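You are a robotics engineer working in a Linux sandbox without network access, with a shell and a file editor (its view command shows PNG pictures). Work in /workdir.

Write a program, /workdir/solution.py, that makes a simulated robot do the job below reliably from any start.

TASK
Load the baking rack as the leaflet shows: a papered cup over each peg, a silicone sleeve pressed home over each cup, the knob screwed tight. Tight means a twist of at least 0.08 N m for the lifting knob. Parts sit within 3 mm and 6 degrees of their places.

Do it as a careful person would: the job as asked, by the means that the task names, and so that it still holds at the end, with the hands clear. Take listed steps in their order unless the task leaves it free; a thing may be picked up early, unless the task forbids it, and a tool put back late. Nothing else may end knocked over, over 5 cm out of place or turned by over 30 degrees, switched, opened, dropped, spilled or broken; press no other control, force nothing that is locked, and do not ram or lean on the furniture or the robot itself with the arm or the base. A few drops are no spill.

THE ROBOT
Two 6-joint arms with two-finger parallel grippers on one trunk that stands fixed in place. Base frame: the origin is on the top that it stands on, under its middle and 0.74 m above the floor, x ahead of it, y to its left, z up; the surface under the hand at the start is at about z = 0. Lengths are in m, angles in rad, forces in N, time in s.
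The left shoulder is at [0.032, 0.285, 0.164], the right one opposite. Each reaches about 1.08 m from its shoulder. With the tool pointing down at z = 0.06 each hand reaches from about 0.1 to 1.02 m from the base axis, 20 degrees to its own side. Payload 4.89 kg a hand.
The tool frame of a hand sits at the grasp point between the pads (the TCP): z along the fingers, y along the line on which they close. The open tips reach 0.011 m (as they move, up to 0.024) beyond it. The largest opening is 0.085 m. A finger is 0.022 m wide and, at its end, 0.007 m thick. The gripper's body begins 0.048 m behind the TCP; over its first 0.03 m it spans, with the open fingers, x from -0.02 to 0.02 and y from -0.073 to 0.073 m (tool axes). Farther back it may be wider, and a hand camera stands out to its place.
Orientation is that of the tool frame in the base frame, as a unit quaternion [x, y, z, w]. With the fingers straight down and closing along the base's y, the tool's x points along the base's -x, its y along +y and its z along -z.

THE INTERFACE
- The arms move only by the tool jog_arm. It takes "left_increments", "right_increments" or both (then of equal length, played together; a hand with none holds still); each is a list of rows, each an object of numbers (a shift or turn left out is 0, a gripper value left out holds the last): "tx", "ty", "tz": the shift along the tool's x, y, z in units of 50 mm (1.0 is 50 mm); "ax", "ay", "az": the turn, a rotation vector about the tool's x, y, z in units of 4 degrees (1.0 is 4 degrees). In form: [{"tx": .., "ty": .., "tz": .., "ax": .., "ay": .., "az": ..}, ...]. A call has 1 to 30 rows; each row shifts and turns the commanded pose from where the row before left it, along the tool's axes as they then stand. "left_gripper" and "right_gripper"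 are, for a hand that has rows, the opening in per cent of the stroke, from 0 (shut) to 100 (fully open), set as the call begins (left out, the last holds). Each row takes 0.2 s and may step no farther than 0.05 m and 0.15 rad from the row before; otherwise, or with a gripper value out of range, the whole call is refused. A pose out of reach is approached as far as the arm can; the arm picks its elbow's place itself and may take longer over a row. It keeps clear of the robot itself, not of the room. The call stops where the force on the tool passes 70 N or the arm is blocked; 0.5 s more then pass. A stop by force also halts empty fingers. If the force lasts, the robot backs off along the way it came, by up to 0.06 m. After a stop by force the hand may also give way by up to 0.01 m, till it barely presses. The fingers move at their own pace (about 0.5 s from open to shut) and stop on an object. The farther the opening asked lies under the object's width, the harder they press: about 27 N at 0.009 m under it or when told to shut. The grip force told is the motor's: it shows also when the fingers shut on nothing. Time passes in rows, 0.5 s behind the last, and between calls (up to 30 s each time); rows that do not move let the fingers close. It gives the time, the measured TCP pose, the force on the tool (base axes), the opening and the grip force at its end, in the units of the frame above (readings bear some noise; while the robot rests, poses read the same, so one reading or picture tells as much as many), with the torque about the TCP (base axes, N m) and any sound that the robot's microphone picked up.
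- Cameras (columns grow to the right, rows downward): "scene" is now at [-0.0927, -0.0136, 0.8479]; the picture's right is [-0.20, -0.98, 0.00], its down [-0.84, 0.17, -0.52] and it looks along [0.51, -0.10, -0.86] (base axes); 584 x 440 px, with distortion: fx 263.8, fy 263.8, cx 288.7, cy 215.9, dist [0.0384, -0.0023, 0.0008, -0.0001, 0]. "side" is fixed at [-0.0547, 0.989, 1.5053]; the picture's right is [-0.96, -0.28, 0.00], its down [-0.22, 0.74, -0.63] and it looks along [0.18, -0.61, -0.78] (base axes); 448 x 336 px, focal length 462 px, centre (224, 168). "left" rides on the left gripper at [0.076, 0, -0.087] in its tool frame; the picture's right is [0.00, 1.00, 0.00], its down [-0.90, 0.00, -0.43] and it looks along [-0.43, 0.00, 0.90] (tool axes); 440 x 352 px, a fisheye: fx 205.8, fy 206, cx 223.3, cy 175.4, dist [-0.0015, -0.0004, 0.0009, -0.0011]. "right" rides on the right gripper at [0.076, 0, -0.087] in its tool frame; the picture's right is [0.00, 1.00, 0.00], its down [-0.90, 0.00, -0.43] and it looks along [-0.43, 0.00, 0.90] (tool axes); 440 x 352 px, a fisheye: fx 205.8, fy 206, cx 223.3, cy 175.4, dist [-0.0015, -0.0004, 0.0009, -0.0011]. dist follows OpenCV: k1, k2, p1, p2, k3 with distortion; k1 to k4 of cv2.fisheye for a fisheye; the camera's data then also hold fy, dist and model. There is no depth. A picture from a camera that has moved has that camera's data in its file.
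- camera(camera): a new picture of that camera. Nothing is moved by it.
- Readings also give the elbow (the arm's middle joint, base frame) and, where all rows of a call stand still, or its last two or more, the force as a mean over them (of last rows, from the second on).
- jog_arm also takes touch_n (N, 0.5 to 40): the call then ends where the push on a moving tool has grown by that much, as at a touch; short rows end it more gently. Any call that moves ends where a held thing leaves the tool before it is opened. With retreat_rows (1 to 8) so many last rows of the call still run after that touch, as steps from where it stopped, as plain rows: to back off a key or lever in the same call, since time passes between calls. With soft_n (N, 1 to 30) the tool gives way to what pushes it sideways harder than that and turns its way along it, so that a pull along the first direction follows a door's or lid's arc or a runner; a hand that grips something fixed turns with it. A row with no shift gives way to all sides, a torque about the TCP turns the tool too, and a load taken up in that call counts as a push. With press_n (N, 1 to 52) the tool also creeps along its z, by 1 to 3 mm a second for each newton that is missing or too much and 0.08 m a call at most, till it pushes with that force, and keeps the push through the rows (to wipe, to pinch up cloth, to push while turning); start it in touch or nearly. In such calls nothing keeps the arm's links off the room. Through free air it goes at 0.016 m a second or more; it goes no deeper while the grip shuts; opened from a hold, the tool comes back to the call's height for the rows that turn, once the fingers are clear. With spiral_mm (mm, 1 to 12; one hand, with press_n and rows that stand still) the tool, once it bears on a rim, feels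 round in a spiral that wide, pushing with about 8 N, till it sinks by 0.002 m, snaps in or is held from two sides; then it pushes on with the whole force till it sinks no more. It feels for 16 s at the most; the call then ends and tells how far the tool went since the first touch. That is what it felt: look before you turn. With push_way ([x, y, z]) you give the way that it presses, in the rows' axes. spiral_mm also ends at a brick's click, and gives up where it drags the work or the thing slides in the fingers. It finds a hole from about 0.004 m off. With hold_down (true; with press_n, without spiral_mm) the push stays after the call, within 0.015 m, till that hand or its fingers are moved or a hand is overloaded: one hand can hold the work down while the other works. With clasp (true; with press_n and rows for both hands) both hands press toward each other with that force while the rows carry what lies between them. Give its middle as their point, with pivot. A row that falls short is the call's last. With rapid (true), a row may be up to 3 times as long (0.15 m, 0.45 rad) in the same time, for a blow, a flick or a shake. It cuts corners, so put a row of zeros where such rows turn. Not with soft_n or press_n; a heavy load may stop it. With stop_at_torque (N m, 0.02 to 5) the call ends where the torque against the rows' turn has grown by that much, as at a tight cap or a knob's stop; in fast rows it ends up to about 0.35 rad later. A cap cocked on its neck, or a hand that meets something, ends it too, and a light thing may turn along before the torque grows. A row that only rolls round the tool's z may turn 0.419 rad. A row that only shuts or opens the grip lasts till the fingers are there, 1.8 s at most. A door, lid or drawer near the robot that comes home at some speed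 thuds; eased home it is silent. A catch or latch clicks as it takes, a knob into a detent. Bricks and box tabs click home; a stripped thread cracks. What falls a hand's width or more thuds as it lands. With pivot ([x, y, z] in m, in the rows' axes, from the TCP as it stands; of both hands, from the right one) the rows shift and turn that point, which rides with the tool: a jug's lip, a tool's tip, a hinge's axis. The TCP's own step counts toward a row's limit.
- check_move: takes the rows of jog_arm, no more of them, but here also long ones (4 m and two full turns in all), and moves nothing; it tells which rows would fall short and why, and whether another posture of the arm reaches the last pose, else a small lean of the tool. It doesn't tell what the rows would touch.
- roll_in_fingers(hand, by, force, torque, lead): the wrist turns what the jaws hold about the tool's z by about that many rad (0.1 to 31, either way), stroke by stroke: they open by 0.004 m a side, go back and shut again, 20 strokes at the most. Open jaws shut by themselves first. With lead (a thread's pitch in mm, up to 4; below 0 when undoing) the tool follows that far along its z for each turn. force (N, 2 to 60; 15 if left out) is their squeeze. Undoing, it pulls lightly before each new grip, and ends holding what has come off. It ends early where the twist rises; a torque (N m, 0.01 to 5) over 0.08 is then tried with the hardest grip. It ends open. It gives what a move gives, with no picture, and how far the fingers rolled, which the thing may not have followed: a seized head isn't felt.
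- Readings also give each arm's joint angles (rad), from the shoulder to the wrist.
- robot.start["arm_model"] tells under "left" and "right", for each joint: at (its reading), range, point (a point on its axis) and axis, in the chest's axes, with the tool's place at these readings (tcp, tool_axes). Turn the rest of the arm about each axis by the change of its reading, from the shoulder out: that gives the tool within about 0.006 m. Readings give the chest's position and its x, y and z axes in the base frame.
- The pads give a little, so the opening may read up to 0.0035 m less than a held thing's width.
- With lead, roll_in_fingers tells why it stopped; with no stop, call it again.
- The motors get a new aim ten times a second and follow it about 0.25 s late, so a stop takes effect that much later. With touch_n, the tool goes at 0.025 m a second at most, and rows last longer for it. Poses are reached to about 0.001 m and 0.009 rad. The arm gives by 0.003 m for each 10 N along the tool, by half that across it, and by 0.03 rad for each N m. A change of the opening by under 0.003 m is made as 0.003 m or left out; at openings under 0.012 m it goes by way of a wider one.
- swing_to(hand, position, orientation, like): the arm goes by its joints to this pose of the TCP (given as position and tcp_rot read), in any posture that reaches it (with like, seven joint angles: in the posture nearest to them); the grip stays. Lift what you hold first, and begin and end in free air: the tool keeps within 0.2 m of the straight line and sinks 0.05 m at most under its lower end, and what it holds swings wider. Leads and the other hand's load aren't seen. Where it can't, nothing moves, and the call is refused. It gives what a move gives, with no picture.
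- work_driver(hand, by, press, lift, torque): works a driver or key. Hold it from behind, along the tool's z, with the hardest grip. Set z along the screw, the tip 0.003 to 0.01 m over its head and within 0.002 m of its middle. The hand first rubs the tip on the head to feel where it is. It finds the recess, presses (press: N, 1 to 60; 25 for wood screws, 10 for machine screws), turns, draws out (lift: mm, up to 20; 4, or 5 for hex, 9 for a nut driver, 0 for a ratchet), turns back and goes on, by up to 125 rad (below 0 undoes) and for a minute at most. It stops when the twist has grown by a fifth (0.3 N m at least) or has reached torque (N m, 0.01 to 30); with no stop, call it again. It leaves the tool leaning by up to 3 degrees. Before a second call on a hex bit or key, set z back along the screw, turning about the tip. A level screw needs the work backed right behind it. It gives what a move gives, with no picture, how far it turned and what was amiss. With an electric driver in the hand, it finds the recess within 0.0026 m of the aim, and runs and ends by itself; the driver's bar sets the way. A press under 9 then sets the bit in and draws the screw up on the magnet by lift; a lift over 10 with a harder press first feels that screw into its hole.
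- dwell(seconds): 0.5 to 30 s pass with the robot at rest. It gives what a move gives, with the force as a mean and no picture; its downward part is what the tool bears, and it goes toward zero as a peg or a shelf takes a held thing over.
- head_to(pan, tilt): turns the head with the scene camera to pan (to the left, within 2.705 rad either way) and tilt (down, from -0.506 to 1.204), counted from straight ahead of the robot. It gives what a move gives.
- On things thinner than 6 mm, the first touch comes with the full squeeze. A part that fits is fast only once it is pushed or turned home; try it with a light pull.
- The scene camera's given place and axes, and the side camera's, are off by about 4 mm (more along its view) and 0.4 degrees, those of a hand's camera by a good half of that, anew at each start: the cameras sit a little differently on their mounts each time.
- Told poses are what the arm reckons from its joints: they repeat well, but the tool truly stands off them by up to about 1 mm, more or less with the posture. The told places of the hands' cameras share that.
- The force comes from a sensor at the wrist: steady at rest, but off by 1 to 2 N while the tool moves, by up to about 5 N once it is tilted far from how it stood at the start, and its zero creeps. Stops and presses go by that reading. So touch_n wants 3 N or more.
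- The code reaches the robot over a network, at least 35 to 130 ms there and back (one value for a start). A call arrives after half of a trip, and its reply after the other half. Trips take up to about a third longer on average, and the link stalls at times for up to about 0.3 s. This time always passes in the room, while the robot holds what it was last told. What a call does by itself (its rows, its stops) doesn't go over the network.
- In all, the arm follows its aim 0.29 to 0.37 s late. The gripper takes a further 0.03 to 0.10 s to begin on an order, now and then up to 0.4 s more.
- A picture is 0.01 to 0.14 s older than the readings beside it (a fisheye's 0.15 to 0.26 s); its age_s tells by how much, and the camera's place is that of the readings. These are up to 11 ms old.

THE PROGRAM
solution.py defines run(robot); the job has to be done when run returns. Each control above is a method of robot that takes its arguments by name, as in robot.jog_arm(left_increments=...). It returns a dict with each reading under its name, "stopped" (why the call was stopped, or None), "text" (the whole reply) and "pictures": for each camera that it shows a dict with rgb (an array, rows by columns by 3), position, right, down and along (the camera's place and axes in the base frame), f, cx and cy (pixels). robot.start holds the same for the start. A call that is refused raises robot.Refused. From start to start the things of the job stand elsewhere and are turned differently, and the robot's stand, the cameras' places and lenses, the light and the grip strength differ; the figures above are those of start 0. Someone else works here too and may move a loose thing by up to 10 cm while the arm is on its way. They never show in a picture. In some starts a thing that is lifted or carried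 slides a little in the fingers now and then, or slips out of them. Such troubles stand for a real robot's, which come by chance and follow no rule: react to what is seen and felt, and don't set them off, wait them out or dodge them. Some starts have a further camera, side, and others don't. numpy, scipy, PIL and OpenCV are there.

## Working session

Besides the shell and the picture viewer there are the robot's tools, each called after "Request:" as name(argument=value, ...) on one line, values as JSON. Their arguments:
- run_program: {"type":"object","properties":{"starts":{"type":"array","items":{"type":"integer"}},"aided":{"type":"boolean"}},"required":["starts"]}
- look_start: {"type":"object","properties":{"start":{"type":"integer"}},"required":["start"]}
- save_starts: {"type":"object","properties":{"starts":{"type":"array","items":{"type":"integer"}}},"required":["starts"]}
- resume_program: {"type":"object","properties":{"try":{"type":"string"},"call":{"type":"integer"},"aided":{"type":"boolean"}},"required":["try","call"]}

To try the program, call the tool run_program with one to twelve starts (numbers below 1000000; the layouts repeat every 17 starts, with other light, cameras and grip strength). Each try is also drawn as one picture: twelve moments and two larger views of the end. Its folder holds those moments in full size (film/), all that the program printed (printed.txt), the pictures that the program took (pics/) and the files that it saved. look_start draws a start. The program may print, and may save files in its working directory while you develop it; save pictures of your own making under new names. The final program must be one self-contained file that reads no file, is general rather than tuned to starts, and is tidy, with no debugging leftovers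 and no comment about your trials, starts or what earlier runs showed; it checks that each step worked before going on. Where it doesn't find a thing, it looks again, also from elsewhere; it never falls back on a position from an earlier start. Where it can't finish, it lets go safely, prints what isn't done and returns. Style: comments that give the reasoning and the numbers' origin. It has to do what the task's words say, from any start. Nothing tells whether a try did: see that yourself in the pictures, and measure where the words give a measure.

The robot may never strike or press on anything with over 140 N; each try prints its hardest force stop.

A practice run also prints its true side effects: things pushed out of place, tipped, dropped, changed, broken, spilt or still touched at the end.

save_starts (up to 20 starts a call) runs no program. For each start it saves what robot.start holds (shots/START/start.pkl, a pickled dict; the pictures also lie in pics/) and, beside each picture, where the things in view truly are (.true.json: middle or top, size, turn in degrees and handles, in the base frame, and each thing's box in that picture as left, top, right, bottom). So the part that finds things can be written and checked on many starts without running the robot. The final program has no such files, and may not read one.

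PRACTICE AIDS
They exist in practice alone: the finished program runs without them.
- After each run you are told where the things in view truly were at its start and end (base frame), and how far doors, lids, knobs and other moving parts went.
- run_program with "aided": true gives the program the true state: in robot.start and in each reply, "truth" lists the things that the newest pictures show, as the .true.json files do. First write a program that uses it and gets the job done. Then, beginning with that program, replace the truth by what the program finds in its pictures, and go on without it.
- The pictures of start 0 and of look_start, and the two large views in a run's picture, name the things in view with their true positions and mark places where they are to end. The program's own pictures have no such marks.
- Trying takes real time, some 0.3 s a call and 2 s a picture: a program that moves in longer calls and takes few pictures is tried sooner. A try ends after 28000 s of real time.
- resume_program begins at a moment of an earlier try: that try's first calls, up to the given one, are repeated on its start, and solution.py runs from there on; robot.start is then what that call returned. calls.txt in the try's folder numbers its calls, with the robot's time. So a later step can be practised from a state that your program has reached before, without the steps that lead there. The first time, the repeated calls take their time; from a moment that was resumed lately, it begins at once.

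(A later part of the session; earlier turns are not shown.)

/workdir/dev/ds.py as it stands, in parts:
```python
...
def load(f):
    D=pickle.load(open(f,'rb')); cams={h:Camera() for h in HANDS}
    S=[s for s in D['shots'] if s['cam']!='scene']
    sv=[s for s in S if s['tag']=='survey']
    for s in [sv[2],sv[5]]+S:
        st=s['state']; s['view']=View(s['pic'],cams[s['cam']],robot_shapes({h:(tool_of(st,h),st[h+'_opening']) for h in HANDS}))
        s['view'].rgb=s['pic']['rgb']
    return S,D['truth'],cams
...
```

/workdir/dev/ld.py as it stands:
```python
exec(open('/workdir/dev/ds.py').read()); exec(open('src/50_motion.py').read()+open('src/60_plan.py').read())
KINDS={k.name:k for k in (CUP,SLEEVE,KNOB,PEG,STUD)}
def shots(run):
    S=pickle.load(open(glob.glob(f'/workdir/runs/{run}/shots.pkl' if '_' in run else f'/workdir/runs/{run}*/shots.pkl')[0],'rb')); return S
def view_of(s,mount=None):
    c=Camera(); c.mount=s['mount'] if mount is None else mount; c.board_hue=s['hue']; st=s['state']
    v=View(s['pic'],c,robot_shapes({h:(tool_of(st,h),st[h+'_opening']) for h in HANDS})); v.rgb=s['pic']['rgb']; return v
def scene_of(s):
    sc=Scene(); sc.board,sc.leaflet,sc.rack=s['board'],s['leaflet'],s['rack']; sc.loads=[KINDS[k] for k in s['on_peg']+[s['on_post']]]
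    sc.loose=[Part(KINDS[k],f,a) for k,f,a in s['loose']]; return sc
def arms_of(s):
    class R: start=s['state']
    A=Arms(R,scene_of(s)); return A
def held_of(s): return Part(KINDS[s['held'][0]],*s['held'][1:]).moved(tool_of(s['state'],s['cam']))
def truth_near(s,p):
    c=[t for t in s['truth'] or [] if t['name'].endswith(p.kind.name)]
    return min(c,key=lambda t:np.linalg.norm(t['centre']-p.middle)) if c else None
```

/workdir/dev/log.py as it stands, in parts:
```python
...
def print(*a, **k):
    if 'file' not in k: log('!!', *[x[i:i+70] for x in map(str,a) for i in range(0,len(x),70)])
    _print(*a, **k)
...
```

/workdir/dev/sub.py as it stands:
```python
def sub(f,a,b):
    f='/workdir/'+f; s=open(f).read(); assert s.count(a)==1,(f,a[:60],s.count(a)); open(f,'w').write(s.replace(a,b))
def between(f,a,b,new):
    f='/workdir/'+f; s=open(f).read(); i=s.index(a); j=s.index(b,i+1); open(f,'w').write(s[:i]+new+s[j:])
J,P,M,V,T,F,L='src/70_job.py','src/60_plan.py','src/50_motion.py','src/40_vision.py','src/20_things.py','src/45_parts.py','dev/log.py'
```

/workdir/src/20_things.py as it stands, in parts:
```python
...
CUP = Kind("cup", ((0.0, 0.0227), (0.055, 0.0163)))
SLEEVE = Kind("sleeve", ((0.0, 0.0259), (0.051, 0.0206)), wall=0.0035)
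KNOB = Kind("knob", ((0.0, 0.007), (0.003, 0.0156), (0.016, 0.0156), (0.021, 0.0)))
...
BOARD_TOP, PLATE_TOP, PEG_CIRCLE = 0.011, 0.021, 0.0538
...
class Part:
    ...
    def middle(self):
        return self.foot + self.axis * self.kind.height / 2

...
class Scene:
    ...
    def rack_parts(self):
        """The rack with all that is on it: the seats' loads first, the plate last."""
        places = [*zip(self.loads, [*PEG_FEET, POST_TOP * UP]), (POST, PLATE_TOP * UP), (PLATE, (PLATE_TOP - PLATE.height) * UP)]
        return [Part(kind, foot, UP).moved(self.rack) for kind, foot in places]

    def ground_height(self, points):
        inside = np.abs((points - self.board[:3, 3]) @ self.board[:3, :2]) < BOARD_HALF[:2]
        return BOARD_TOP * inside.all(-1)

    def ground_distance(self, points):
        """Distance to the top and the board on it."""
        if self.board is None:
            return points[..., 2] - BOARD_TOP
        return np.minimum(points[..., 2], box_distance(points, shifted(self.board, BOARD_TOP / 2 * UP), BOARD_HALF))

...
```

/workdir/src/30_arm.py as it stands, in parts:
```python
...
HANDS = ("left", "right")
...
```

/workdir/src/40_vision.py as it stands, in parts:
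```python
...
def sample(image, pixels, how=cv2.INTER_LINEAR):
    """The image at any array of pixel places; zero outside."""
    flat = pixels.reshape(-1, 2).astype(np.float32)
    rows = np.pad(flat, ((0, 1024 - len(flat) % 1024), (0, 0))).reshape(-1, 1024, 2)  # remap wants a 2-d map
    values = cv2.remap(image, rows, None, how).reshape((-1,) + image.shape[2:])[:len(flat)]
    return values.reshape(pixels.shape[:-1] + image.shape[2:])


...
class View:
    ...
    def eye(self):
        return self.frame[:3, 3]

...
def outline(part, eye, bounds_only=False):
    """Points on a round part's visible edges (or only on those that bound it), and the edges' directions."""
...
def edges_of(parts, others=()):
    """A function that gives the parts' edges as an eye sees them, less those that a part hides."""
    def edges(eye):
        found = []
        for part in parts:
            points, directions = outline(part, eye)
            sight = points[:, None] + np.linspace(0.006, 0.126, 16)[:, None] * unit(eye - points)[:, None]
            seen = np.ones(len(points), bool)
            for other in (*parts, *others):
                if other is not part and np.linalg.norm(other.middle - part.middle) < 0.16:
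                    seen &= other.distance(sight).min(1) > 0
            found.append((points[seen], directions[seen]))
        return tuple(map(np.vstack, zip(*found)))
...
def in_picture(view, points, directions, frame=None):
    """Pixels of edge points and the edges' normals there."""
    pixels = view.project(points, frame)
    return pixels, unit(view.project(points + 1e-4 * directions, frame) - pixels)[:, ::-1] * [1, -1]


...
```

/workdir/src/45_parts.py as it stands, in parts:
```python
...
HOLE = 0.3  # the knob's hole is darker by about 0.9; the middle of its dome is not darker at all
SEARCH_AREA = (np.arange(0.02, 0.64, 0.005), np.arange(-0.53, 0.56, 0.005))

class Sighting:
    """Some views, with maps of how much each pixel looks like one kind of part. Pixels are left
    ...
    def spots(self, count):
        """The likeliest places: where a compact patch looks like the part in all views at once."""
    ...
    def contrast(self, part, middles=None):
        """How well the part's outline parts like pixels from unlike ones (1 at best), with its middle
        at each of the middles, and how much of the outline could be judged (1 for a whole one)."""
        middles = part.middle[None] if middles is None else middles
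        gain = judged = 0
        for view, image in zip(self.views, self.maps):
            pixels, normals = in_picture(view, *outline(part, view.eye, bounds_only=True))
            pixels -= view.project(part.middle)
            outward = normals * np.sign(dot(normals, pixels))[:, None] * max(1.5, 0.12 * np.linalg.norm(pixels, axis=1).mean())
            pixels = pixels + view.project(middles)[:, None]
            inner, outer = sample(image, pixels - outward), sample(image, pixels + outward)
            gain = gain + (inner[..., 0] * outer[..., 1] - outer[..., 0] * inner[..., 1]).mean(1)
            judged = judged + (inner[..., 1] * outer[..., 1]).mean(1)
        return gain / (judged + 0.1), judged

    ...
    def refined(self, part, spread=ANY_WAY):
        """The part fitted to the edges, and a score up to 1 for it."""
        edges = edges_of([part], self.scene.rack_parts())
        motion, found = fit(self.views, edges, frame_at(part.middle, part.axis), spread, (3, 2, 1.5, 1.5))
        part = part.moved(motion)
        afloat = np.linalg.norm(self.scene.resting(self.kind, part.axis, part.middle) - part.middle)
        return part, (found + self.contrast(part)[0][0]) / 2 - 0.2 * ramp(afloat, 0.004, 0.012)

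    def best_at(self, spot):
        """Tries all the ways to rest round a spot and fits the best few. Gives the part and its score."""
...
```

View /workdir/v/m.png

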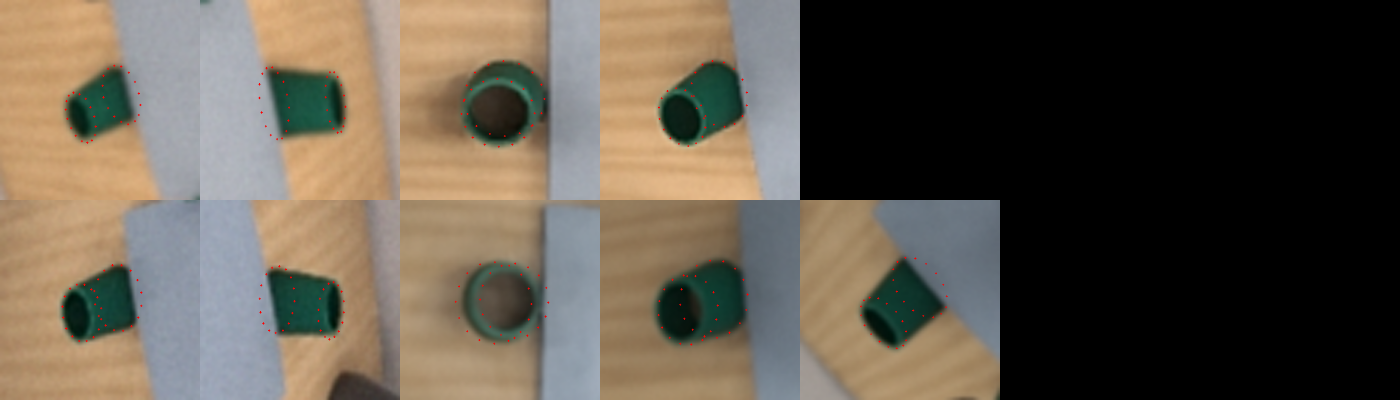

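```bash
cd /workdir && cat > dev/bench.py <<'EOF'
exec(open('/workdir/dev/ld.py').read())
import multiprocessing as mp, os
cv2.setNumThreads(1)
RUNS=[os.path.basename(d) for d in sorted(glob.glob('/workdir/runs/01[5-8]_start*')+glob.glob('/workdir/runs/025_*')) if os.path.exists(d+'/shots.pkl') and not d.endswith('start55')]
def first(run):
    f=f'/tmp/first_{run}.pkl'
    if not os.path.exists(f):
        S=shots(run); n=next(i for i,s in enumerate(S) if s['loose'])
        m={h:([t for t in S[n:] if t['cam']==h] or [S[0]])[0] for h in HANDS}
        pickle.dump(([dict(s,mount=m[s['cam']]['mount'],hue=m[s['cam']]['hue']) for s in S[:n]],{k:v for k,v in S[n].items() if k!='pic'}),open(f,'wb'))
    return pickle.load(open(f,'rb'))
def truth_of(S):
    T={}
    for s in S:
        for t in s['truth']:
            k=t['name'].split()[-1]
            if k in KINDS: T[k,tuple(np.round(t['centre'],2))]=t
    out=[]
    for (k,_),t in T.items():
        if all(np.linalg.norm(np.array(t['centre'])-o[1])>.01 for o in out): out.append((k,np.array(t['centre'])))
    return out
def one(run):
    S,n=first(run); sc=scene_of(n); sc.loose=[]; vs=[view_of(s) for s in S]; T=truth_of(S); t0=time.time()
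    C=[]
    for kind,count in ((CUP,4),(SLEEVE,4),(KNOB,1)):
        si=Sighting(vs,sc,kind); C+=[si.best_at(sp) for sp in si.spots(count+4)]
    true=[];ph=[]
    for k,c in T:
        near=[(s,np.linalg.norm(p.middle-c)) for p,s in C if p.kind.name==k and np.linalg.norm(p.middle-c)<.015]
        true.append((*max(near,default=(0,1)),k,run,c[:2].round(2).tolist()))
    ph=[(s,p.kind.name,run,p.middle[:2].round(2).tolist()) for p,s in C if all(np.linalg.norm(p.middle-c)>.03 for k,c in T)]
    return true,ph,time.time()-t0
if __name__=='__main__':
    R=mp.Pool(2).map(one,RUNS); true=sum((r[0] for r in R),[]); ph=sum((r[1] for r in R),[])
    print(len(RUNS),'runs',np.mean([r[2] for r in R]),'s; err mm pct50/90/99',np.percentile([t[1]*1000 for t in true],[50,90,99]))
    for t in sorted(true)[:10]: print(' low %.2f err %.1f'%(t[0],t[1]*1000),*t[2:])
    for t in sorted(ph)[::-1][:6]: print(' phantom %.2f'%t[0],*t[1:])
EOF
export OMP_NUM_THREADS=1 OPENBLAS_NUM_THREADS=1; python dev/bench.py
cat > /tmp/e5.py <<'EOF'
exec(open('/workdir/dev/sub.py').read())
sub(T,'''    def ground_distance(self, points):''','''    def behind_board(self, points, eye):
        """Which points of a part that stands beside the board are hidden by its edge."""
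        depth = BOARD_TOP - points[..., 2:]
        return (depth[..., 0] > 0.002) & (self.ground_height(points + (eye - points) * depth / (eye[2] - points[..., 2:])) > 0)

    def ground_distance(self, points):''')
sub(F,'''            pixels, normals = in_picture(view, *outline(part, view.eye, bounds_only=True))
''','''            points, directions = outline(part, view.eye, bounds_only=True)
            pixels, normals = in_picture(view, points, directions)
''')
sub(F,'''            inner, outer = sample(image, pixels - outward), sample(image, pixels + outward)
''','''            inner, outer = sample(image, pixels - outward), sample(image, pixels + outward)
            inner[self.scene.behind_board(points + (middles - part.middle)[:, None], view.eye)] = 0
''')
sub(F,'''        edges = edges_of([part], self.scene.rack_parts())
''','''        def edges(eye):
            points, directions = edges_of([part], self.scene.rack_parts())(eye)
            seen = ~self.scene.behind_board(points, eye)
            return points[seen], directions[seen]

''')
sub(F,'np.arange(0.02, 0.64, 0.005)','np.arange(0.02, 0.60, 0.005)')
EOF
python /tmp/e5.py; python dev/bench.py
```

```text
45 runs 8.702364937464397 s; err mm pct50/90/99 [1.1109 1.9098 4.7924]
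 low 0.00 err 1000.0 sleeve 018_start51 [0.33, -0.36]
 low 0.46 err 5.0 cup 025_start267 [0.26, 0.42]
 low 0.49 err 6.4 sleeve 018_start61 [0.26, -0.31]
 low 0.53 err 3.9 cup 016_start57 [0.11, 0.19]
 low 0.53 err 1.2 sleeve 018_start68 [0.33, -0.36]
 low 0.55 err 1.9 sleeve 015_start34 [0.33, -0.36]
 low 0.56 err 2.0 sleeve 016_start54 [0.24, -0.28]
 low 0.57 err 1.1 sleeve 016_start68 [0.33, -0.36]
 low 0.61 err 1.4 sleeve 025_start283 [0.41, -0.28]
 low 0.61 err 3.6 sleeve 015_start49 [0.31, -0.4]
 phantom 0.57 knob 018_start62 [0.15, 0.55]
 phantom 0.55 cup 018_start68 [0.63, -0.26]
 phantom 0.55 cup 016_start68 [0.64, -0.26]
 phantom 0.55 cup 018_start61 [0.63, -0.15]
 phantom 0.54 cup 015_start27 [0.64, -0.15]
 phantom 0.54 cup 016_start63 [0.64, -0.16]
45 runs 12.061001178953383 s; err mm pct50/90/99 [1.1091 1.8694 3.9483]
 low 0.00 err 1000.0 sleeve 018_start51 [0.33, -0.36]
 low 0.47 err 5.0 cup 025_start267 [0.26, 0.42]
 low 0.53 err 1.6 cup 025_start283 [0.4, 0.1]
 low 0.55 err 4.0 cup 016_start57 [0.11, 0.19]
 low 0.55 err 1.9 sleeve 016_start54 [0.24, -0.28]
 low 0.56 err 1.3 sleeve 018_start61 [0.26, -0.31]
 low 0.60 err 3.7 sleeve 018_start68 [0.33, -0.36]
 low 0.60 err 3.3 sleeve 016_start68 [0.33, -0.36]
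 low 0.61 err 1.8 sleeve 015_start34 [0.33, -0.36]
 low 0.61 err 3.6 sleeve 015_start49 [0.31, -0.4]
 phantom 0.57 knob 018_start62 [0.15, 0.55]
 phantom 0.54 cup 016_start68 [0.6, -0.26]
 phantom 0.53 cup 018_start56 [0.61, -0.18]
 phantom 0.53 cup 018_start85 [0.6, -0.26]
 phantom 0.53 cup 018_start68 [0.6, -0.26]
 phantom 0.52 knob 015_start28 [0.14, 0.56]
```

```bash
cd /workdir && ls && cat build.sh && wc -l src/*.py && cat src/00_head.py src/10_geometry.py src/20_things.py
```

```text
__pycache__
build.sh
dev
pics
runs
shots
solution.py
src
start0
v
#!/bin/sh
cd /workdir; cat src/*.py "$@" > solution.py; python -m py_compile solution.py
    7 src/00_head.py
   87 src/10_geometry.py
  137 src/20_things.py
  125 src/30_arm.py
  295 src/40_vision.py
  125 src/45_parts.py
  174 src/50_motion.py
  185 src/60_plan.py
  426 src/70_job.py
 1561 total
import itertools
from dataclasses import dataclass

import cv2
import numpy as np
from scipy import ndimage
from scipy.spatial.transform import Rotation


# ------------------------------------------------------------------ geometry

X, Y, UP = np.eye(3)
DOWN = np.diag([-1.0, 1.0, -1.0])  # tool axes: fingers down, hand camera toward the robot


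def unit(v):
    return v / np.maximum(np.linalg.norm(v, axis=-1, keepdims=True), 1e-12)


def dot(a, b):
    return (a * b).sum(-1)


def turn(axis, angle):
    """Rotation matrix (or a stack of them, for an array of angles) about a unit axis."""
    vectors = np.multiply.outer(angle, axis)
    return Rotation.from_rotvec(vectors.reshape(-1, 3)).as_matrix().reshape(np.shape(angle) + (3, 3))


def pose(position, axes=DOWN):
    """4 x 4 pose(s) from position(s) and axes."""
    position, axes = np.asarray(position, float), np.asarray(axes, float)
    out = np.zeros(np.broadcast_shapes(position.shape[:-1], axes.shape[:-2]) + (4, 4))
    out[..., :3, :3], out[..., :3, 3], out[..., 3, 3] = axes, position, 1.0
    return out


def shifted(poses, shift):
    out = np.array(poses)
    out[..., :3, 3] += shift
    return out


def backed(poses, distance):
    """The pose(s) drawn back along the tool's own axis."""
    return shifted(poses, -distance * poses[..., :3, 2])


def carry(poses, points):
    """Points given in the frame of the pose(s), in the base frame."""
    return points @ np.swapaxes(poses[..., :3, :3], -1, -2) + poses[..., None, :3, 3]


def across(axis):
    """Two unit vectors that make a right-handed frame with the axis."""
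    first = unit(np.cross(np.where(np.abs(axis[..., 1:2]) < 0.9, Y, X), axis))
    return first, np.cross(axis, first)


def frame_at(origin, axis):
    return pose(origin, np.stack([*across(axis), axis], -1))


def angle_between(a, b):
    return np.arccos(np.clip(dot(a, b), -1.0, 1.0))


def gap(a, b):
    """Distance and angle between two poses."""
    twist = Rotation.from_matrix(a[:3, :3].T @ b[:3, :3])
    return np.linalg.norm(a[:3, 3] - b[:3, 3]), twist.magnitude()


def line(a, b, step=0.02, swing=0.1):
    """Poses from a to b, both included, in a straight line and turning evenly."""
    distance, angle = gap(a, b)
    t = np.linspace(0, 1, 1 + max(1, int(np.ceil(max(distance / step, angle / swing)))))[:, None]
    twist = Rotation.from_matrix(a[:3, :3].T @ b[:3, :3]).as_rotvec()
    return pose(a[:3, 3] + t * (b[:3, 3] - a[:3, 3]), a[:3, :3] @ Rotation.from_rotvec(t * twist).as_matrix())


def box_distance(points, frame, half):
    d = np.abs((points - frame[:3, 3]) @ frame[:3, :3]) - half
    return np.linalg.norm(np.maximum(d, 0), axis=-1) + np.minimum(d.max(-1), 0)


def cone_distance(points, foot, axis, height, foot_radius, top_radius):
    """Distance to a cut-off cone; near enough for slender tapers."""
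    offset = points - foot
    along = offset @ axis
    radius = foot_radius + (top_radius - foot_radius) * np.clip(along / height, 0, 1)
    out = np.sqrt(np.maximum(dot(offset, offset) - along**2, 0)) - radius
    over = np.abs(along - height / 2) - height / 2
    return np.hypot(np.maximum(out, 0), np.maximum(over, 0)) + np.minimum(np.maximum(out, over), 0)


# ------------------------------------------------------------------ the things
# Sizes are those of the things as measured in close hand-camera pictures and by touch.

@dataclass(frozen=True)
class Kind:
    """A round part: (height, radius) of its rims, foot first, the way up that it is fitted."""
    name: str
    rims: tuple
    wall: float = 0.0  # thickness, for a tube that is open at both ends

    @property
    def height(self):
        return self.rims[-1][0]

    @property
    def radius(self):
        return max(radius for _, radius in self.rims)


CUP = Kind("cup", ((0.0, 0.0227), (0.055, 0.0163)))
SLEEVE = Kind("sleeve", ((0.0, 0.0259), (0.051, 0.0206)), wall=0.0035)
KNOB = Kind("knob", ((0.0, 0.007), (0.003, 0.0156), (0.016, 0.0156), (0.021, 0.0)))
PLATE = Kind("plate", ((0.0, 0.0844), (0.007, 0.0844)))
PEG = Kind("peg", ((0.0, 0.0185), (0.022, 0.0166), (0.0305, 0.0111)))
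POST = Kind("post", ((0.0, 0.006), (0.0805, 0.006)))
STUD = Kind("stud", ((0.0, 0.003), (0.0095, 0.003)))
GOES_OVER = {CUP: PEG, SLEEVE: CUP, KNOB: STUD}  # in the leaflet's order

BOARD_HALF = np.array([0.115, 0.33, 0.0055])
BOARD_TOP, PLATE_TOP, PEG_CIRCLE = 0.011, 0.021, 0.0538
LABEL = np.array([(x, y, BOARD_TOP) for x in (-0.117, -0.098) for y in (0.207, 0.326)])  # in the board's frame
LEAFLET_WIDTH, LEAFLET_LENGTH, LEAFLET_LEAN = 0.42, 0.282, np.radians(20)


@dataclass(eq=False)
class Part:
    kind: Kind
    foot: np.ndarray
    axis: np.ndarray

    @classmethod
    def about(cls, kind, middle, axis):
        return cls(kind, middle - axis * kind.height / 2, axis)

    @property
    def middle(self):
        return self.foot + self.axis * self.kind.height / 2

    @property
    def frame(self):
        return frame_at(self.foot, self.axis)

    @property
    def tilt(self):
        return angle_between(self.axis, UP)

    def moved(self, transform):
        return Part(self.kind, carry(transform, self.foot[None])[0], transform[:3, :3] @ self.axis)

    def rim_points(self):
        rings = [ring(radius, height, np.linspace(0, 2 * np.pi, 16, endpoint=False)) for height, radius in self.kind.rims]
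        return carry(self.frame, np.vstack(rings))

    def distance(self, points):
        rims, widest = self.kind.rims, self.kind.radius
        top_radius = rims[-1][1] if len(rims) == 2 else widest  # a bulging part counts as a drum
        return cone_distance(points, self.foot, self.axis, self.kind.height, widest, top_radius)


def ring(radius, height, angles):
    return np.stack(np.broadcast_arrays(radius * np.cos(angles), radius * np.sin(angles), height), -1)


def flat_frame(x, y, yaw, z=0.0):
    return pose(np.stack(np.broadcast_arrays(x, y, z), -1), turn(UP, yaw))


SHEET = pose(np.zeros(3), turn(Y, LEAFLET_LEAN))  # in the leaflet's frame: x out of its back, z up the sheet
PEG_FEET = ring(PEG_CIRCLE, PLATE_TOP, np.pi / 4 + np.pi / 2 * np.arange(4))  # in the rack's frame
POST_TOP = PLATE_TOP + POST.height
POST_SEAT = 4  # the seats of the rack are its four pegs and the post


class Scene:
    """What is known of the work place. Board, rack and leaflet are level frames at z = 0 once found,
    the first two under their middles, the leaflet's in the middle of its lower front edge."""

    # The arms keep within these bounds, inside the walls behind and to the right of the top
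    # and under the shelf over its far half.
    FAR, RIGHT, SHELF_FRONT, SHELF_UNDERSIDE = 0.68, -0.535, 0.36, 0.70

    def __init__(self):
        self.board = self.leaflet = self.rack = None
        self.loose = []
        self.empty = []  # parts that a close look did not bear out
        self.loads = [PEG] * 4 + [STUD]  # the outermost thing at each seat

    def rack_parts(self):
        """The rack with all that is on it: the seats' loads first, the plate last."""
        places = [*zip(self.loads, [*PEG_FEET, POST_TOP * UP]), (POST, PLATE_TOP * UP), (PLATE, (PLATE_TOP - PLATE.height) * UP)]
        return [Part(kind, foot, UP).moved(self.rack) for kind, foot in places]

    def ground_height(self, points):
        inside = np.abs((points - self.board[:3, 3]) @ self.board[:3, :2]) < BOARD_HALF[:2]
        return BOARD_TOP * inside.all(-1)

    def behind_board(self, points, eye):
        """Which points of a part that stands beside the board are hidden by its edge."""
        depth = BOARD_TOP - points[..., 2:]
        return (depth[..., 0] > 0.002) & (self.ground_height(points + (eye - points) * depth / (eye[2] - points[..., 2:])) > 0)

    def ground_distance(self, points):
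        """Distance to the top and the board on it."""
        if self.board is None:
            return points[..., 2] - BOARD_TOP
        return np.minimum(points[..., 2], box_distance(points, shifted(self.board, BOARD_TOP / 2 * UP), BOARD_HALF))

    def thing_distance(self, points, but=None):
        """Distance to everything that stands on the top or bounds it, but for what is at one part's place."""
        x, y, z = np.moveaxis(points, -1, 0)
        d = [self.FAR - x, y - self.RIGHT, np.maximum(self.SHELF_FRONT - x, self.SHELF_UNDERSIDE - z)]
        if self.leaflet is None:  # it could be anywhere behind the board
            d.append(np.maximum(0.40 - x, z - LEAFLET_LENGTH * np.cos(LEAFLET_LEAN)))
        else:  # a tent card: its front and its back
            half = np.array([0.002, LEAFLET_WIDTH / 2, LEAFLET_LENGTH / 2])
            back = self.leaflet @ flat_frame(2 * LEAFLET_LENGTH * np.sin(LEAFLET_LEAN), 0.0, np.pi)
            d += [box_distance(points, side @ SHEET @ pose(half * [1, 0, 1], np.eye(3)), half) for side in (self.leaflet, back)]
        parts = self.loose + (self.rack_parts() if self.rack is not None else [])
        d += [part.distance(points) for part in parts if but is None or np.linalg.norm(part.middle - but.middle) > 0.02]
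        return np.min(d, axis=0)

    def resting(self, kind, axis, places):
        """The middles that a part with this axis has when it rests on the ground at these places."""
        rim, places = Part.about(kind, np.zeros(3), axis).rim_points(), places * [1, 1, 0]
        return places + (self.ground_height(places[..., None, :] + rim) - rim[:, 2]).max(-1)[..., None] * UP
```

```bash
cd /workdir && cat src/70_job.py
```

```text
# ------------------------------------------------------------------ the job

# Where the left hand looks over the top from (x, y, z, turn in degrees); the right one does the mirror
# image. The first two show all of it; the others are added when something has not been found.
LOOKOUTS = [(0.34, 0.33, 0.30, 0), (0.30, 0.10, 0.28, 0), (0.33, 0.16, 0.24, 150), (0.33, 0.36, 0.22, 70),
            (0.36, 0.25, 0.20, -70), (0.46, 0.38, 0.33, 0), (0.25, 0.06, 0.20, -120)]
# How a held part may have slid (m) or turned (rad), along and about the tool's axes.
# The knob is too short for a picture to tell its tilt; it straightens itself on the stud.
IN_HAND = {CUP: np.array([0.003, 0.0003, 0.004, 0.01, 0.1, 1e-6]), SLEEVE: np.array([0.003, 0.002, 0.004, 0.05, 0.1, 0.05]),
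           KNOB: np.array([0.003, 0.0003, 0.004, 1e-6, 1e-6, 1e-6])}
TOUCH = 4.0  # N; the sensor is off by 1 to 2 N on the move
# Offsets (m, along the tool's x and y) at which the knob's hole is felt for; it takes the stud from 1 mm off.
# The jaws centre the knob along y, so the first one is meant to miss and gives the height of a miss.
PROBES = np.array([(0, 0.0045)] + sorted(((0.0015 * (i + j % 2 / 2), 0.0013 * j) for i in range(-3, 4) for j in range(-2, 3)),
                                         key=lambda offset: np.hypot(offset[0], 1.3 * offset[1]))[:27])
TIGHT = 0.25  # N m; 0.08 is asked for, but the reading wavers by 0.1 in a grip. The pads slip at about 0.6.
SNUG_ROOM = 0.7  # rad of the wrist's roll that a stroke leaves over for tightening
TRIES = 20  # mishaps that are made good before giving up


class Job:
    def __init__(self, robot):
        self.robot, self.scene = robot, Scene()
        self.arms = Arms(robot, self.scene)
        self.planner = Planner(self.arms, self.scene)
        self.cameras = {hand: Camera() for hand in HANDS}
        self.home = set()  # the seats whose sleeves have snapped home
        self.tight = False

    # ---- looking

    def look(self, hand):
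        self.arms.rest()  # the picture is up to 0.26 s old, and the arm runs 0.37 s late
        picture = self.robot.camera(camera=hand)["pictures"][hand]
        return View(picture, self.cameras[hand], robot_shapes({h: (self.arms.tool(h), self.arms.opening(h)) for h in HANDS}))

    def look_round(self, hand, lookouts):
        views = []
        for x, y, z, angle in lookouts:
            side = 1 if hand == "left" else -1
            at = pose([x, side * y, z], turn(UP, side * np.radians(angle)) @ DOWN)
            if self.arms.clearance(hand, at[None], STROKE, other_at=PARK[OTHER[hand]])[0] > 0:
                self.arms.travel(hand, at, STROKE)
                views.append(self.look(hand))
        return views

    def look_at_rack(self, hand):
        """Three close views of the rack from different sides."""
        target, seen_from, views = self.scene.rack[:3, 3] + 0.065 * UP, [self.arms.tool(hand)], []
        for _ in range(3):
            at = self.planner.viewpoint(hand, target, STROKE, seen_from)
            if at is not None:
                self.arms.travel(hand, at, STROKE)
                seen_from.append(at)
            views.append(self.look(hand))
        return views

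    def get_bearings(self):
        """Finds the board, the leaflet and the rack, calibrates the cameras and finds the parts."""
        scene, views = self.scene, {}
        for hand in sorted(HANDS, key=lambda h: -abs(self.arms.tool(h)[1, 3])):  # the outer one makes room first
            self.arms.travel(hand, PARK[hand], STROKE)
        for hand in HANDS:
            views[hand] = self.look_round(hand, LOOKOUTS[:2])
            for lookout in LOOKOUTS[2:] + [None]:
                scene.board, scene.leaflet = find_board(views[hand]), find_leaflet(views[hand])
                if scene.board is not None and scene.leaflet is not None and find_rack(views[hand], scene):
                    break
                if lookout is None:
                    raise Trouble("the board, the leaflet or the rack is not to be seen")
                views[hand] += self.look_round(hand, [lookout])
            views[hand] += self.look_at_rack(hand)  # the rack's known shape shows how the camera sits on the hand
            if not fit_rack(views[hand], scene, (5, 4, 3, 2, 1.5, 1.5), calibrate=True):
                raise Trouble("the rack was not where it had been seen")
        views = views["left"] + views["right"]
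        scene.board, scene.leaflet = (frame if better is None else better for frame, better in
                                      ((scene.board, find_board(views)), (scene.leaflet, find_leaflet(views))))
        scene.loose = find_parts(views, scene, self.missing())
        log("parts", scene.loose)

    def missing(self):
        """How many parts of each kind are not on the rack yet."""
        loads = self.scene.loads
        return {CUP: loads.count(PEG), SLEEVE: 4 - loads.count(SLEEVE), KNOB: loads.count(STUD)}

    def survey(self):
        """Looks over the top and at the rack anew; while parts are missing, also from further places."""
        views, scene = [], self.scene
        for lookouts in (LOOKOUTS[:2], LOOKOUTS[2:4], LOOKOUTS[4:]):
            for hand in (self.busy_hand(), OTHER[self.busy_hand()]):
                views += self.look_round(hand, lookouts)
            if fit_rack(views, scene) or find_rack(views, scene):
                views += self.read_rack()
                scene.loose = find_parts(views, scene, self.missing())
                log("parts", scene.loose)
                if len(scene.loose) == sum(self.missing().values()):
                    return

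    def read_rack(self):
        """Looks what is on each seat, since a part may have fallen into its place or out of it."""
        scene, views = self.scene, self.look_at_rack(self.busy_hand())
        fit_rack(views, scene)
        for seat in range(POST_SEAT + 1):
            part = None if seat in self.home else load_at(views, scene, seat)
            if part is not None:
                scene.loads[seat] = part.kind
        return views

    # ---- taking and putting

    def approach(self, part, plan):
        """Looks at a part closely from two sides, the second time from right before the grip, and plans anew."""
        scene, seen = self.scene, []
        for _ in range(4):
            hand, before = plan.hand, backed(plan.pick, STAND_OFF)
            seen = [(h, tool, view) for h, tool, view in seen if h == hand and gap(tool, before)[1] > 0.6][-1:]
            aside = None if seen else self.planner.viewpoint(hand, part.middle, plan.grip.opening, [before])
            for at in [before] if aside is None else [aside, before]:
                self.arms.travel(hand, at, plan.grip.opening)
                seen.append((hand, at, self.look(hand)))
            views = [view for _, _, view in seen]
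            found, score = Sighting(views, scene, part.kind).best_at(part.middle)
            still_there, judged = Sighting(views[-1:], scene, part.kind).contrast(found)
            log("close", found, score, still_there, judged)
            if score < SEEN or (judged[0] > 0.3 and still_there[0] < 0.3):
                scene.empty.append(part)
                raise Trouble(f"the {part.kind.name} is not where it was seen")
            part.foot, part.axis = found.foot, found.axis
            plan = self.planner.plan(part)
            if plan is None:
                raise Trouble(f"there is no way to take the {part.kind.name} as it lies")
            distance, angle = gap(self.arms.tool(hand), backed(plan.pick, STAND_OFF))
            if plan.hand == hand and distance < 0.04 and angle < 0.6:
                return plan
        self.arms.travel(plan.hand, backed(plan.pick, STAND_OFF), plan.grip.opening)
        return plan

    def close_on(self, hand, grip, at):
        """Goes in along the tool, feeling the way, and shuts; backs out if the part is not there as planned."""
        arms = self.arms
        arms.straight(hand, backed(at, 0.045), grip.opening)
        stopped = arms.straight(hand, at, step=0.005, touch_n=TOUCH + 1)
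        try:
            if not stopped or gap(arms.tool(hand), at)[0] > 0.003:
                arms.check_arrival(hand, at, stopped)
            arms.grip(hand, 0.0)
            log("grip", hand, grip.kind.name, np.degrees(grip.pitch), arms.opening(hand), stopped)
            if not 0.6 * grip.width < arms.opening(hand) < grip.width + (0.03 if grip.kind is SLEEVE and not grip.fits else 0.008):
                raise Trouble(f"the fingers shut to {1000 * arms.opening(hand):.0f} mm on the {grip.kind.name}")
        except (Trouble, self.robot.Refused):
            self.let_go(hand, grip.opening)
            raise

    def let_go(self, hand, opening):
        self.arms.held[hand] = None
        self.arms.grip(hand, opening)
        self.arms.straight(hand, backed(self.arms.tool(hand), STAND_OFF))

    def hover(self, hand, grip, place, seat):
        """Holds the part over its goal and looks how it lies in the fingers now, and where the rack is.
        Gives the tool's pose for putting it there."""
        arms, scene = self.arms, self.scene
        goal, rise = arms.held[hand].moved(place), 0.04 if seat is None else scene.loads[seat].height + 0.02
        arms.travel(hand, shifted(place, rise * UP))
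        view, tool = self.look(hand), arms.tool(hand)
        part = self.in_hand(view, grip, arms.held[hand].moved(tool), tool)
        arms.held[hand] = part.moved(np.linalg.inv(tool))
        if seat is not None:
            if not fit_rack([view], scene, hidden_by=[part]):
                arms.straight(hand, shifted(tool, 0.1 * UP))
                find_rack([view, self.look(hand)], scene)
                raise Trouble("the rack is not where it was seen")
            goal = Part(grip.kind, scene.rack_parts()[seat].foot, UP)
        place = aligned(tool, arms.held[hand], goal)
        arms.straight(hand, shifted(place, rise * UP))
        return place

    @staticmethod
    def in_hand(view, grip, part, tool):
        """The held part as the picture shows it; it may have slid by 2 cm. One picture tells a cup's or the knob's
        place to about 2 mm and 4 degrees only, which is worse than the grip does, so there a lesser change is ignored."""
        if grip.kind is SLEEVE and not grip.fits:  # squashed, a sleeve has no shape to go by
            return part
        fits = []
        for slide in (0.0, 0.007, -0.007, 0.014, 0.021):
            guess = part.moved(pose(-slide * UP, np.eye(3)))
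            motion, found = fit([view], edges_of([guess]), pose(guess.middle, tool[:3, :3]), IN_HAND[grip.kind], (8, 6, 4, 3, 2, 2))
            fits.append((found - 0.1 * bool(slide), guess.moved(motion)))
        found, seen = max(fits, key=lambda result: result[0])
        slid = np.linalg.norm(seen.foot - part.foot) > 0.0035 or angle_between(seen.axis, part.axis) > np.radians(6)
        log("held", found, (seen.foot - part.foot) @ tool[:3, :3], np.degrees(angle_between(seen.axis, part.axis)), part)
        return seen if found > 0.4 and (slid or grip.kind is SLEEVE) else part

    def lower(self, hand, place, beyond=0.005):
        """Lowers the tool until it feels a touch; gives how far over the pose that was, or None for no touch."""
        arms, lowest, stopped = self.arms, shifted(place, -beyond * UP), None
        if arms.tool(hand)[2, 3] > place[2, 3] + 0.012:
            stopped = arms.straight(hand, shifted(place, 0.008 * UP), step=0.004, touch_n=TOUCH)
        stopped = stopped or arms.straight(hand, lowest, step=0.0012, touch_n=TOUCH)
        log("lower", arms.tool(hand)[2, 3] - place[2, 3], bool(stopped), arms.state[hand + "_contact_force"])
        if stopped:
            return arms.tool(hand)[2, 3] - place[2, 3]
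        arms.check_arrival(hand, lowest, None)
        return None

    def set_down(self, hand, grip, place):
        place = self.hover(hand, grip, place, None)
        self.lower(hand, place, beyond=0.008)
        part = self.arms.held[hand].moved(self.arms.tool(hand))
        self.let_go(hand, grip.opening)
        self.scene.loose.append(part)

    def move_part(self, part, plan):
        """Takes a loose part and puts it on the rack, or where it can be taken better."""
        plan, arms = self.approach(part, plan), self.arms
        hand, grip = plan.hand, plan.grip
        log("plan", hand, np.degrees(grip.pitch), plan.seat)
        self.close_on(hand, grip, plan.pick)
        self.scene.loose.remove(part)
        arms.held[hand] = grip.held
        try:
            arms.straight(hand, shifted(plan.pick, 0.04 * UP), step=0.01)
            if plan.seat is None:
                self.set_down(hand, grip, plan.place)
            else:
                {CUP: self.fit_cup, SLEEVE: self.fit_sleeve, KNOB: self.fit_knob}[part.kind](plan)
        except (Trouble, self.robot.Refused):
            self.put_aside(hand, grip)
            raise

    def put_aside(self, hand, grip):
        """Sets down what a hand still holds: on the board, or else on whatever is under it."""
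        arms = self.arms
        if arms.held[hand] is None:
            return
        part = arms.held[hand].moved(arms.tool(hand))
        way = self.planner.to_board(hand, grip, part) or self.planner.to_board(hand, grip, part, any_spot=True)
        try:
            if way:
                self.set_down(hand, grip, way[1])
        finally:
            if arms.held[hand] is not None:
                self.lower(hand, shifted(arms.tool(hand), -arms.held[hand].moved(arms.tool(hand)).middle[2] * UP))
                self.let_go(hand, grip.opening)

    # ---- the leaflet's steps

    def confirm(self, hand, seat, kind):
        """Looks whether a part sits at its seat, and where the rack is now; gives the part as seen."""
        scene, views = self.scene, [self.look(hand)]
        scene.loads[seat] = kind
        for again in (True, False):
            part = load_at(views, scene, seat) if fit_rack(views, scene) else None
            log("confirm", part)
            if part is not None and part.kind is kind:
                return part
            views += self.look_at_rack(hand) if again else []
        scene.loads[seat] = GOES_OVER[kind]
        raise Trouble(f"the {kind.name} is not to be seen in its place")

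    def fit_cup(self, plan):
        hand = plan.hand
        place = self.hover(hand, plan.grip, plan.place, plan.seat)
        over = self.lower(hand, place)
        if over is not None and over > 0.012:  # lower than that, the peg is well inside and guides it home
            self.arms.straight(hand, shifted(place, 0.05 * UP))
            raise Trouble(f"the cup stuck {1000 * over:.0f} mm over its seat")
        self.let_go(hand, plan.grip.opening)
        self.confirm(hand, plan.seat, CUP)

    def fit_sleeve(self, plan):
        """Lowers the sleeve until the finger inside it meets the cup's top; from there it drops by itself."""
        hand, arms = plan.hand, self.arms
        place = self.hover(hand, plan.grip, plan.place, plan.seat)
        tips = place[2, 3] - fingertip(plan.grip.width)
        over = self.lower(hand, shifted(place, (PLATE_TOP + CUP.height - tips) * UP))
        if over is None or over > 0.008:
            arms.straight(hand, shifted(place, 0.075 * UP))
            raise Trouble("the sleeve did not go over the cup as it should")
        self.let_go(hand, 0.018)
        self.scene.loads[plan.seat] = SLEEVE

    def take_seated(self, seat, grip):
        """Brings a hand over a part on the rack and makes sure of the part. Gives the hand and its pose for the grip."""
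        part = self.scene.rack_parts()[seat]
        ways = [(cost + (hand != self.busy_hand()), hand, at) for hand in HANDS for cost, at in self.planner.picks(hand, part, grip)[:1]]
        if not ways:
            raise Trouble(f"no room to grip the {part.kind.name} on the rack")
        _, hand, at = min(ways, key=lambda way: way[0])
        self.arms.travel(hand, backed(at, STAND_OFF), grip.opening)
        self.confirm(hand, seat, part.kind)
        return hand, shifted(at, self.scene.rack_parts()[seat].foot - part.foot)

    def press_sleeve(self, seat):
        arms = self.arms
        hand, at = self.take_seated(seat, SLEEVE_PRESS)
        arms.travel(hand, backed(at, STAND_OFF), SLEEVE_PRESS.opening)
        arms.heard = ""
        self.close_on(hand, SLEEVE_PRESS, at)
        for force in (22, 32):  # it snaps home at 12 to 18 N; one that bears 32 N in silence was home already
            if "snap" not in arms.heard:
                arms.jog(hand, [{}] * 8, press_n=force)
                log("press", force, arms.heard, arms.tool(hand)[2, 3] - at[2, 3], arms.state[hand + "_contact_force"])
        pressed = "snap" in arms.heard or arms.state[hand + "_contact_force"][2] > 26
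        self.let_go(hand, SLEEVE_PRESS.opening)
        if not pressed:
            raise Trouble("a sleeve could not be pressed home")
        self.confirm(hand, seat, SLEEVE)
        self.home.add(seat)

    def busy_hand(self):
        return max(HANDS, key=lambda hand: gap(self.arms.tool(hand), PARK[hand])[0])

    def fit_knob(self, plan):
        """Feels for the stud, which lets the knob sink 3 mm lower than a miss does, and starts the thread."""
        hand, arms = plan.hand, self.arms
        start, sweep = self.planner.sweep(hand, plan.place)
        place = self.hover(hand, plan.grip, start, plan.seat)
        if angle_between(place[:3, 2], -UP) > 0.02 or np.linalg.norm(place[:2, 3] - self.scene.rack[:2, 3]) > 0.002:
            raise Trouble("the knob has slid in the fingers")
        misses = []
        for offset in PROBES:
            at = shifted(place, place[:3, :2] @ offset + 0.006 * UP)  # where the thread begins
            arms.straight(hand, shifted(at, 0.010 * UP))
            over = self.lower(hand, at)
            if over is not None and misses and over < np.median(misses) - 0.0017:
                break
            misses += [] if over is None else [over]
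            arms.straight(hand, shifted(arms.tool(hand), 0.006 * UP))
        else:
            raise Trouble("the knob's hole did not find the stud")
        arms.held[hand] = None
        self.scene.loads[POST_SEAT] = KNOB
        self.stroke(hand, sweep)
        self.let_go(hand, plan.grip.opening)

    def stroke(self, hand, angle):
        """Turns the knob clockwise, pressing so that the thread takes and the rack stays; True if it met a twist."""
        stopped = self.arms.jog(hand, roll_rows(angle, 0.19), press_n=12, stop_at_torque=0.1)
        log("stroke", angle, bool(stopped), self.arms.state[hand + "_torque"], self.arms.state[hand + "_contact_force"], self.arms.tool(hand)[:3, 3])
        return bool(stopped)

    def snug(self, hand, zero):
        """Turns on by 2 degrees at a time until the wrist holds the twist wanted. The stop of a stroke
        will not do for that: the wrist swings back from it and loosens the knob by some 13 degrees."""
        for _ in range(int(SNUG_ROOM / np.radians(2))):
            self.arms.jog(hand, [{"az": 0.5}], press_n=12)
            log("snug", self.arms.state[hand + "_torque"], self.arms.state[hand + "_joint angles"][6], self.arms.heard.strip())
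            if self.arms.state[hand + "_torque"][2] - zero > TIGHT:
                return True
        return False

    def screw_knob(self):
        arms = self.arms
        hand, at = self.take_seated(POST_SEAT, KNOB_TURN)
        at, sweep = self.planner.sweep(hand, at)
        arms.travel(hand, backed(at, STAND_OFF), KNOB_TURN.opening)
        zero = arms.state[hand + "_torque"][2]
        self.close_on(hand, KNOB_TURN, at)
        for _ in range(int(60 / (sweep - SNUG_ROOM))):  # the thread takes about 37 rad
            tight = self.stroke(hand, sweep - SNUG_ROOM) and self.snug(hand, zero)
            arms.grip(hand, KNOB_TURN.opening)
            if tight:
                break
            rolled = MIRROR[hand][1] * (joints_for(hand, arms.tool(hand))[0] - joints_for(hand, at)[0])[5]
            arms.jog(hand, roll_rows(-rolled, 0.4))
            arms.straight(hand, at)  # pressing has left the tool lower
            arms.grip(hand, 0.0)
        self.let_go(hand, KNOB_TURN.opening)
        knob = self.confirm(hand, POST_SEAT, KNOB)
        log("knob", knob.foot[2] - POST_TOP, truths(self, hand))
        if not tight or knob.foot[2] > POST_TOP + 0.003:
            raise Trouble("the knob did not screw down")
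        self.tight = True

    # ---- all of it

    def undone(self):
        cups, sleeves = self.scene.loads.count(PEG), 4 - len(self.home)
        steps = {f"{cups} of the cups not on a peg": cups, f"{sleeves} of the sleeves not pressed home": sleeves, "the knob not screwed tight": not self.tight}
        return [step for step, left in steps.items() if left]

    def next_step(self):
        scene = self.scene
        for seat in range(4):
            if scene.loads[seat] is SLEEVE and seat not in self.home:
                return self.press_sleeve(seat)
        if scene.loads == [SLEEVE] * 4 + [KNOB]:
            return self.screw_knob()
        kind = next(kind for kind, count in self.missing().items() if count)
        parts = [part for part in scene.loose if part.kind is kind]
        # Upright ones near the rack go first, which makes room for the awkward ones.
        for part in sorted(parts, key=lambda part: np.linalg.norm(part.middle - scene.rack[:3, 3]) + part.tilt):
            plan = self.planner.plan(part)
            if plan is not None:
                return self.move_part(part, plan)
        raise Trouble(f"no loose {kind.name} is {'within reach' if parts else 'to be seen'}")

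    def work(self):
        """Does step after step; after any mishap it first looks where everything is now."""
        look = self.get_bearings
        for _ in range(TRIES):
            try:
                look()
                look = self.survey
                while self.undone():
                    self.next_step()
                return
            except (Trouble, self.robot.Refused) as trouble:
                print(f"Mishap: {trouble}.")

    def withdraw(self):
        for hand in (self.busy_hand(), OTHER[self.busy_hand()]):
            try:
                self.arms.travel(hand, PARK[hand], STROKE)
            except (Trouble, self.robot.Refused) as trouble:
                print(f"Could not park: {trouble}.")


def run(robot):
    job = Job(robot)
    job.work()
    job.withdraw()
    print("Not done: " + "; ".join(job.undone()) + "." if job.undone() else "The rack is loaded.")
```

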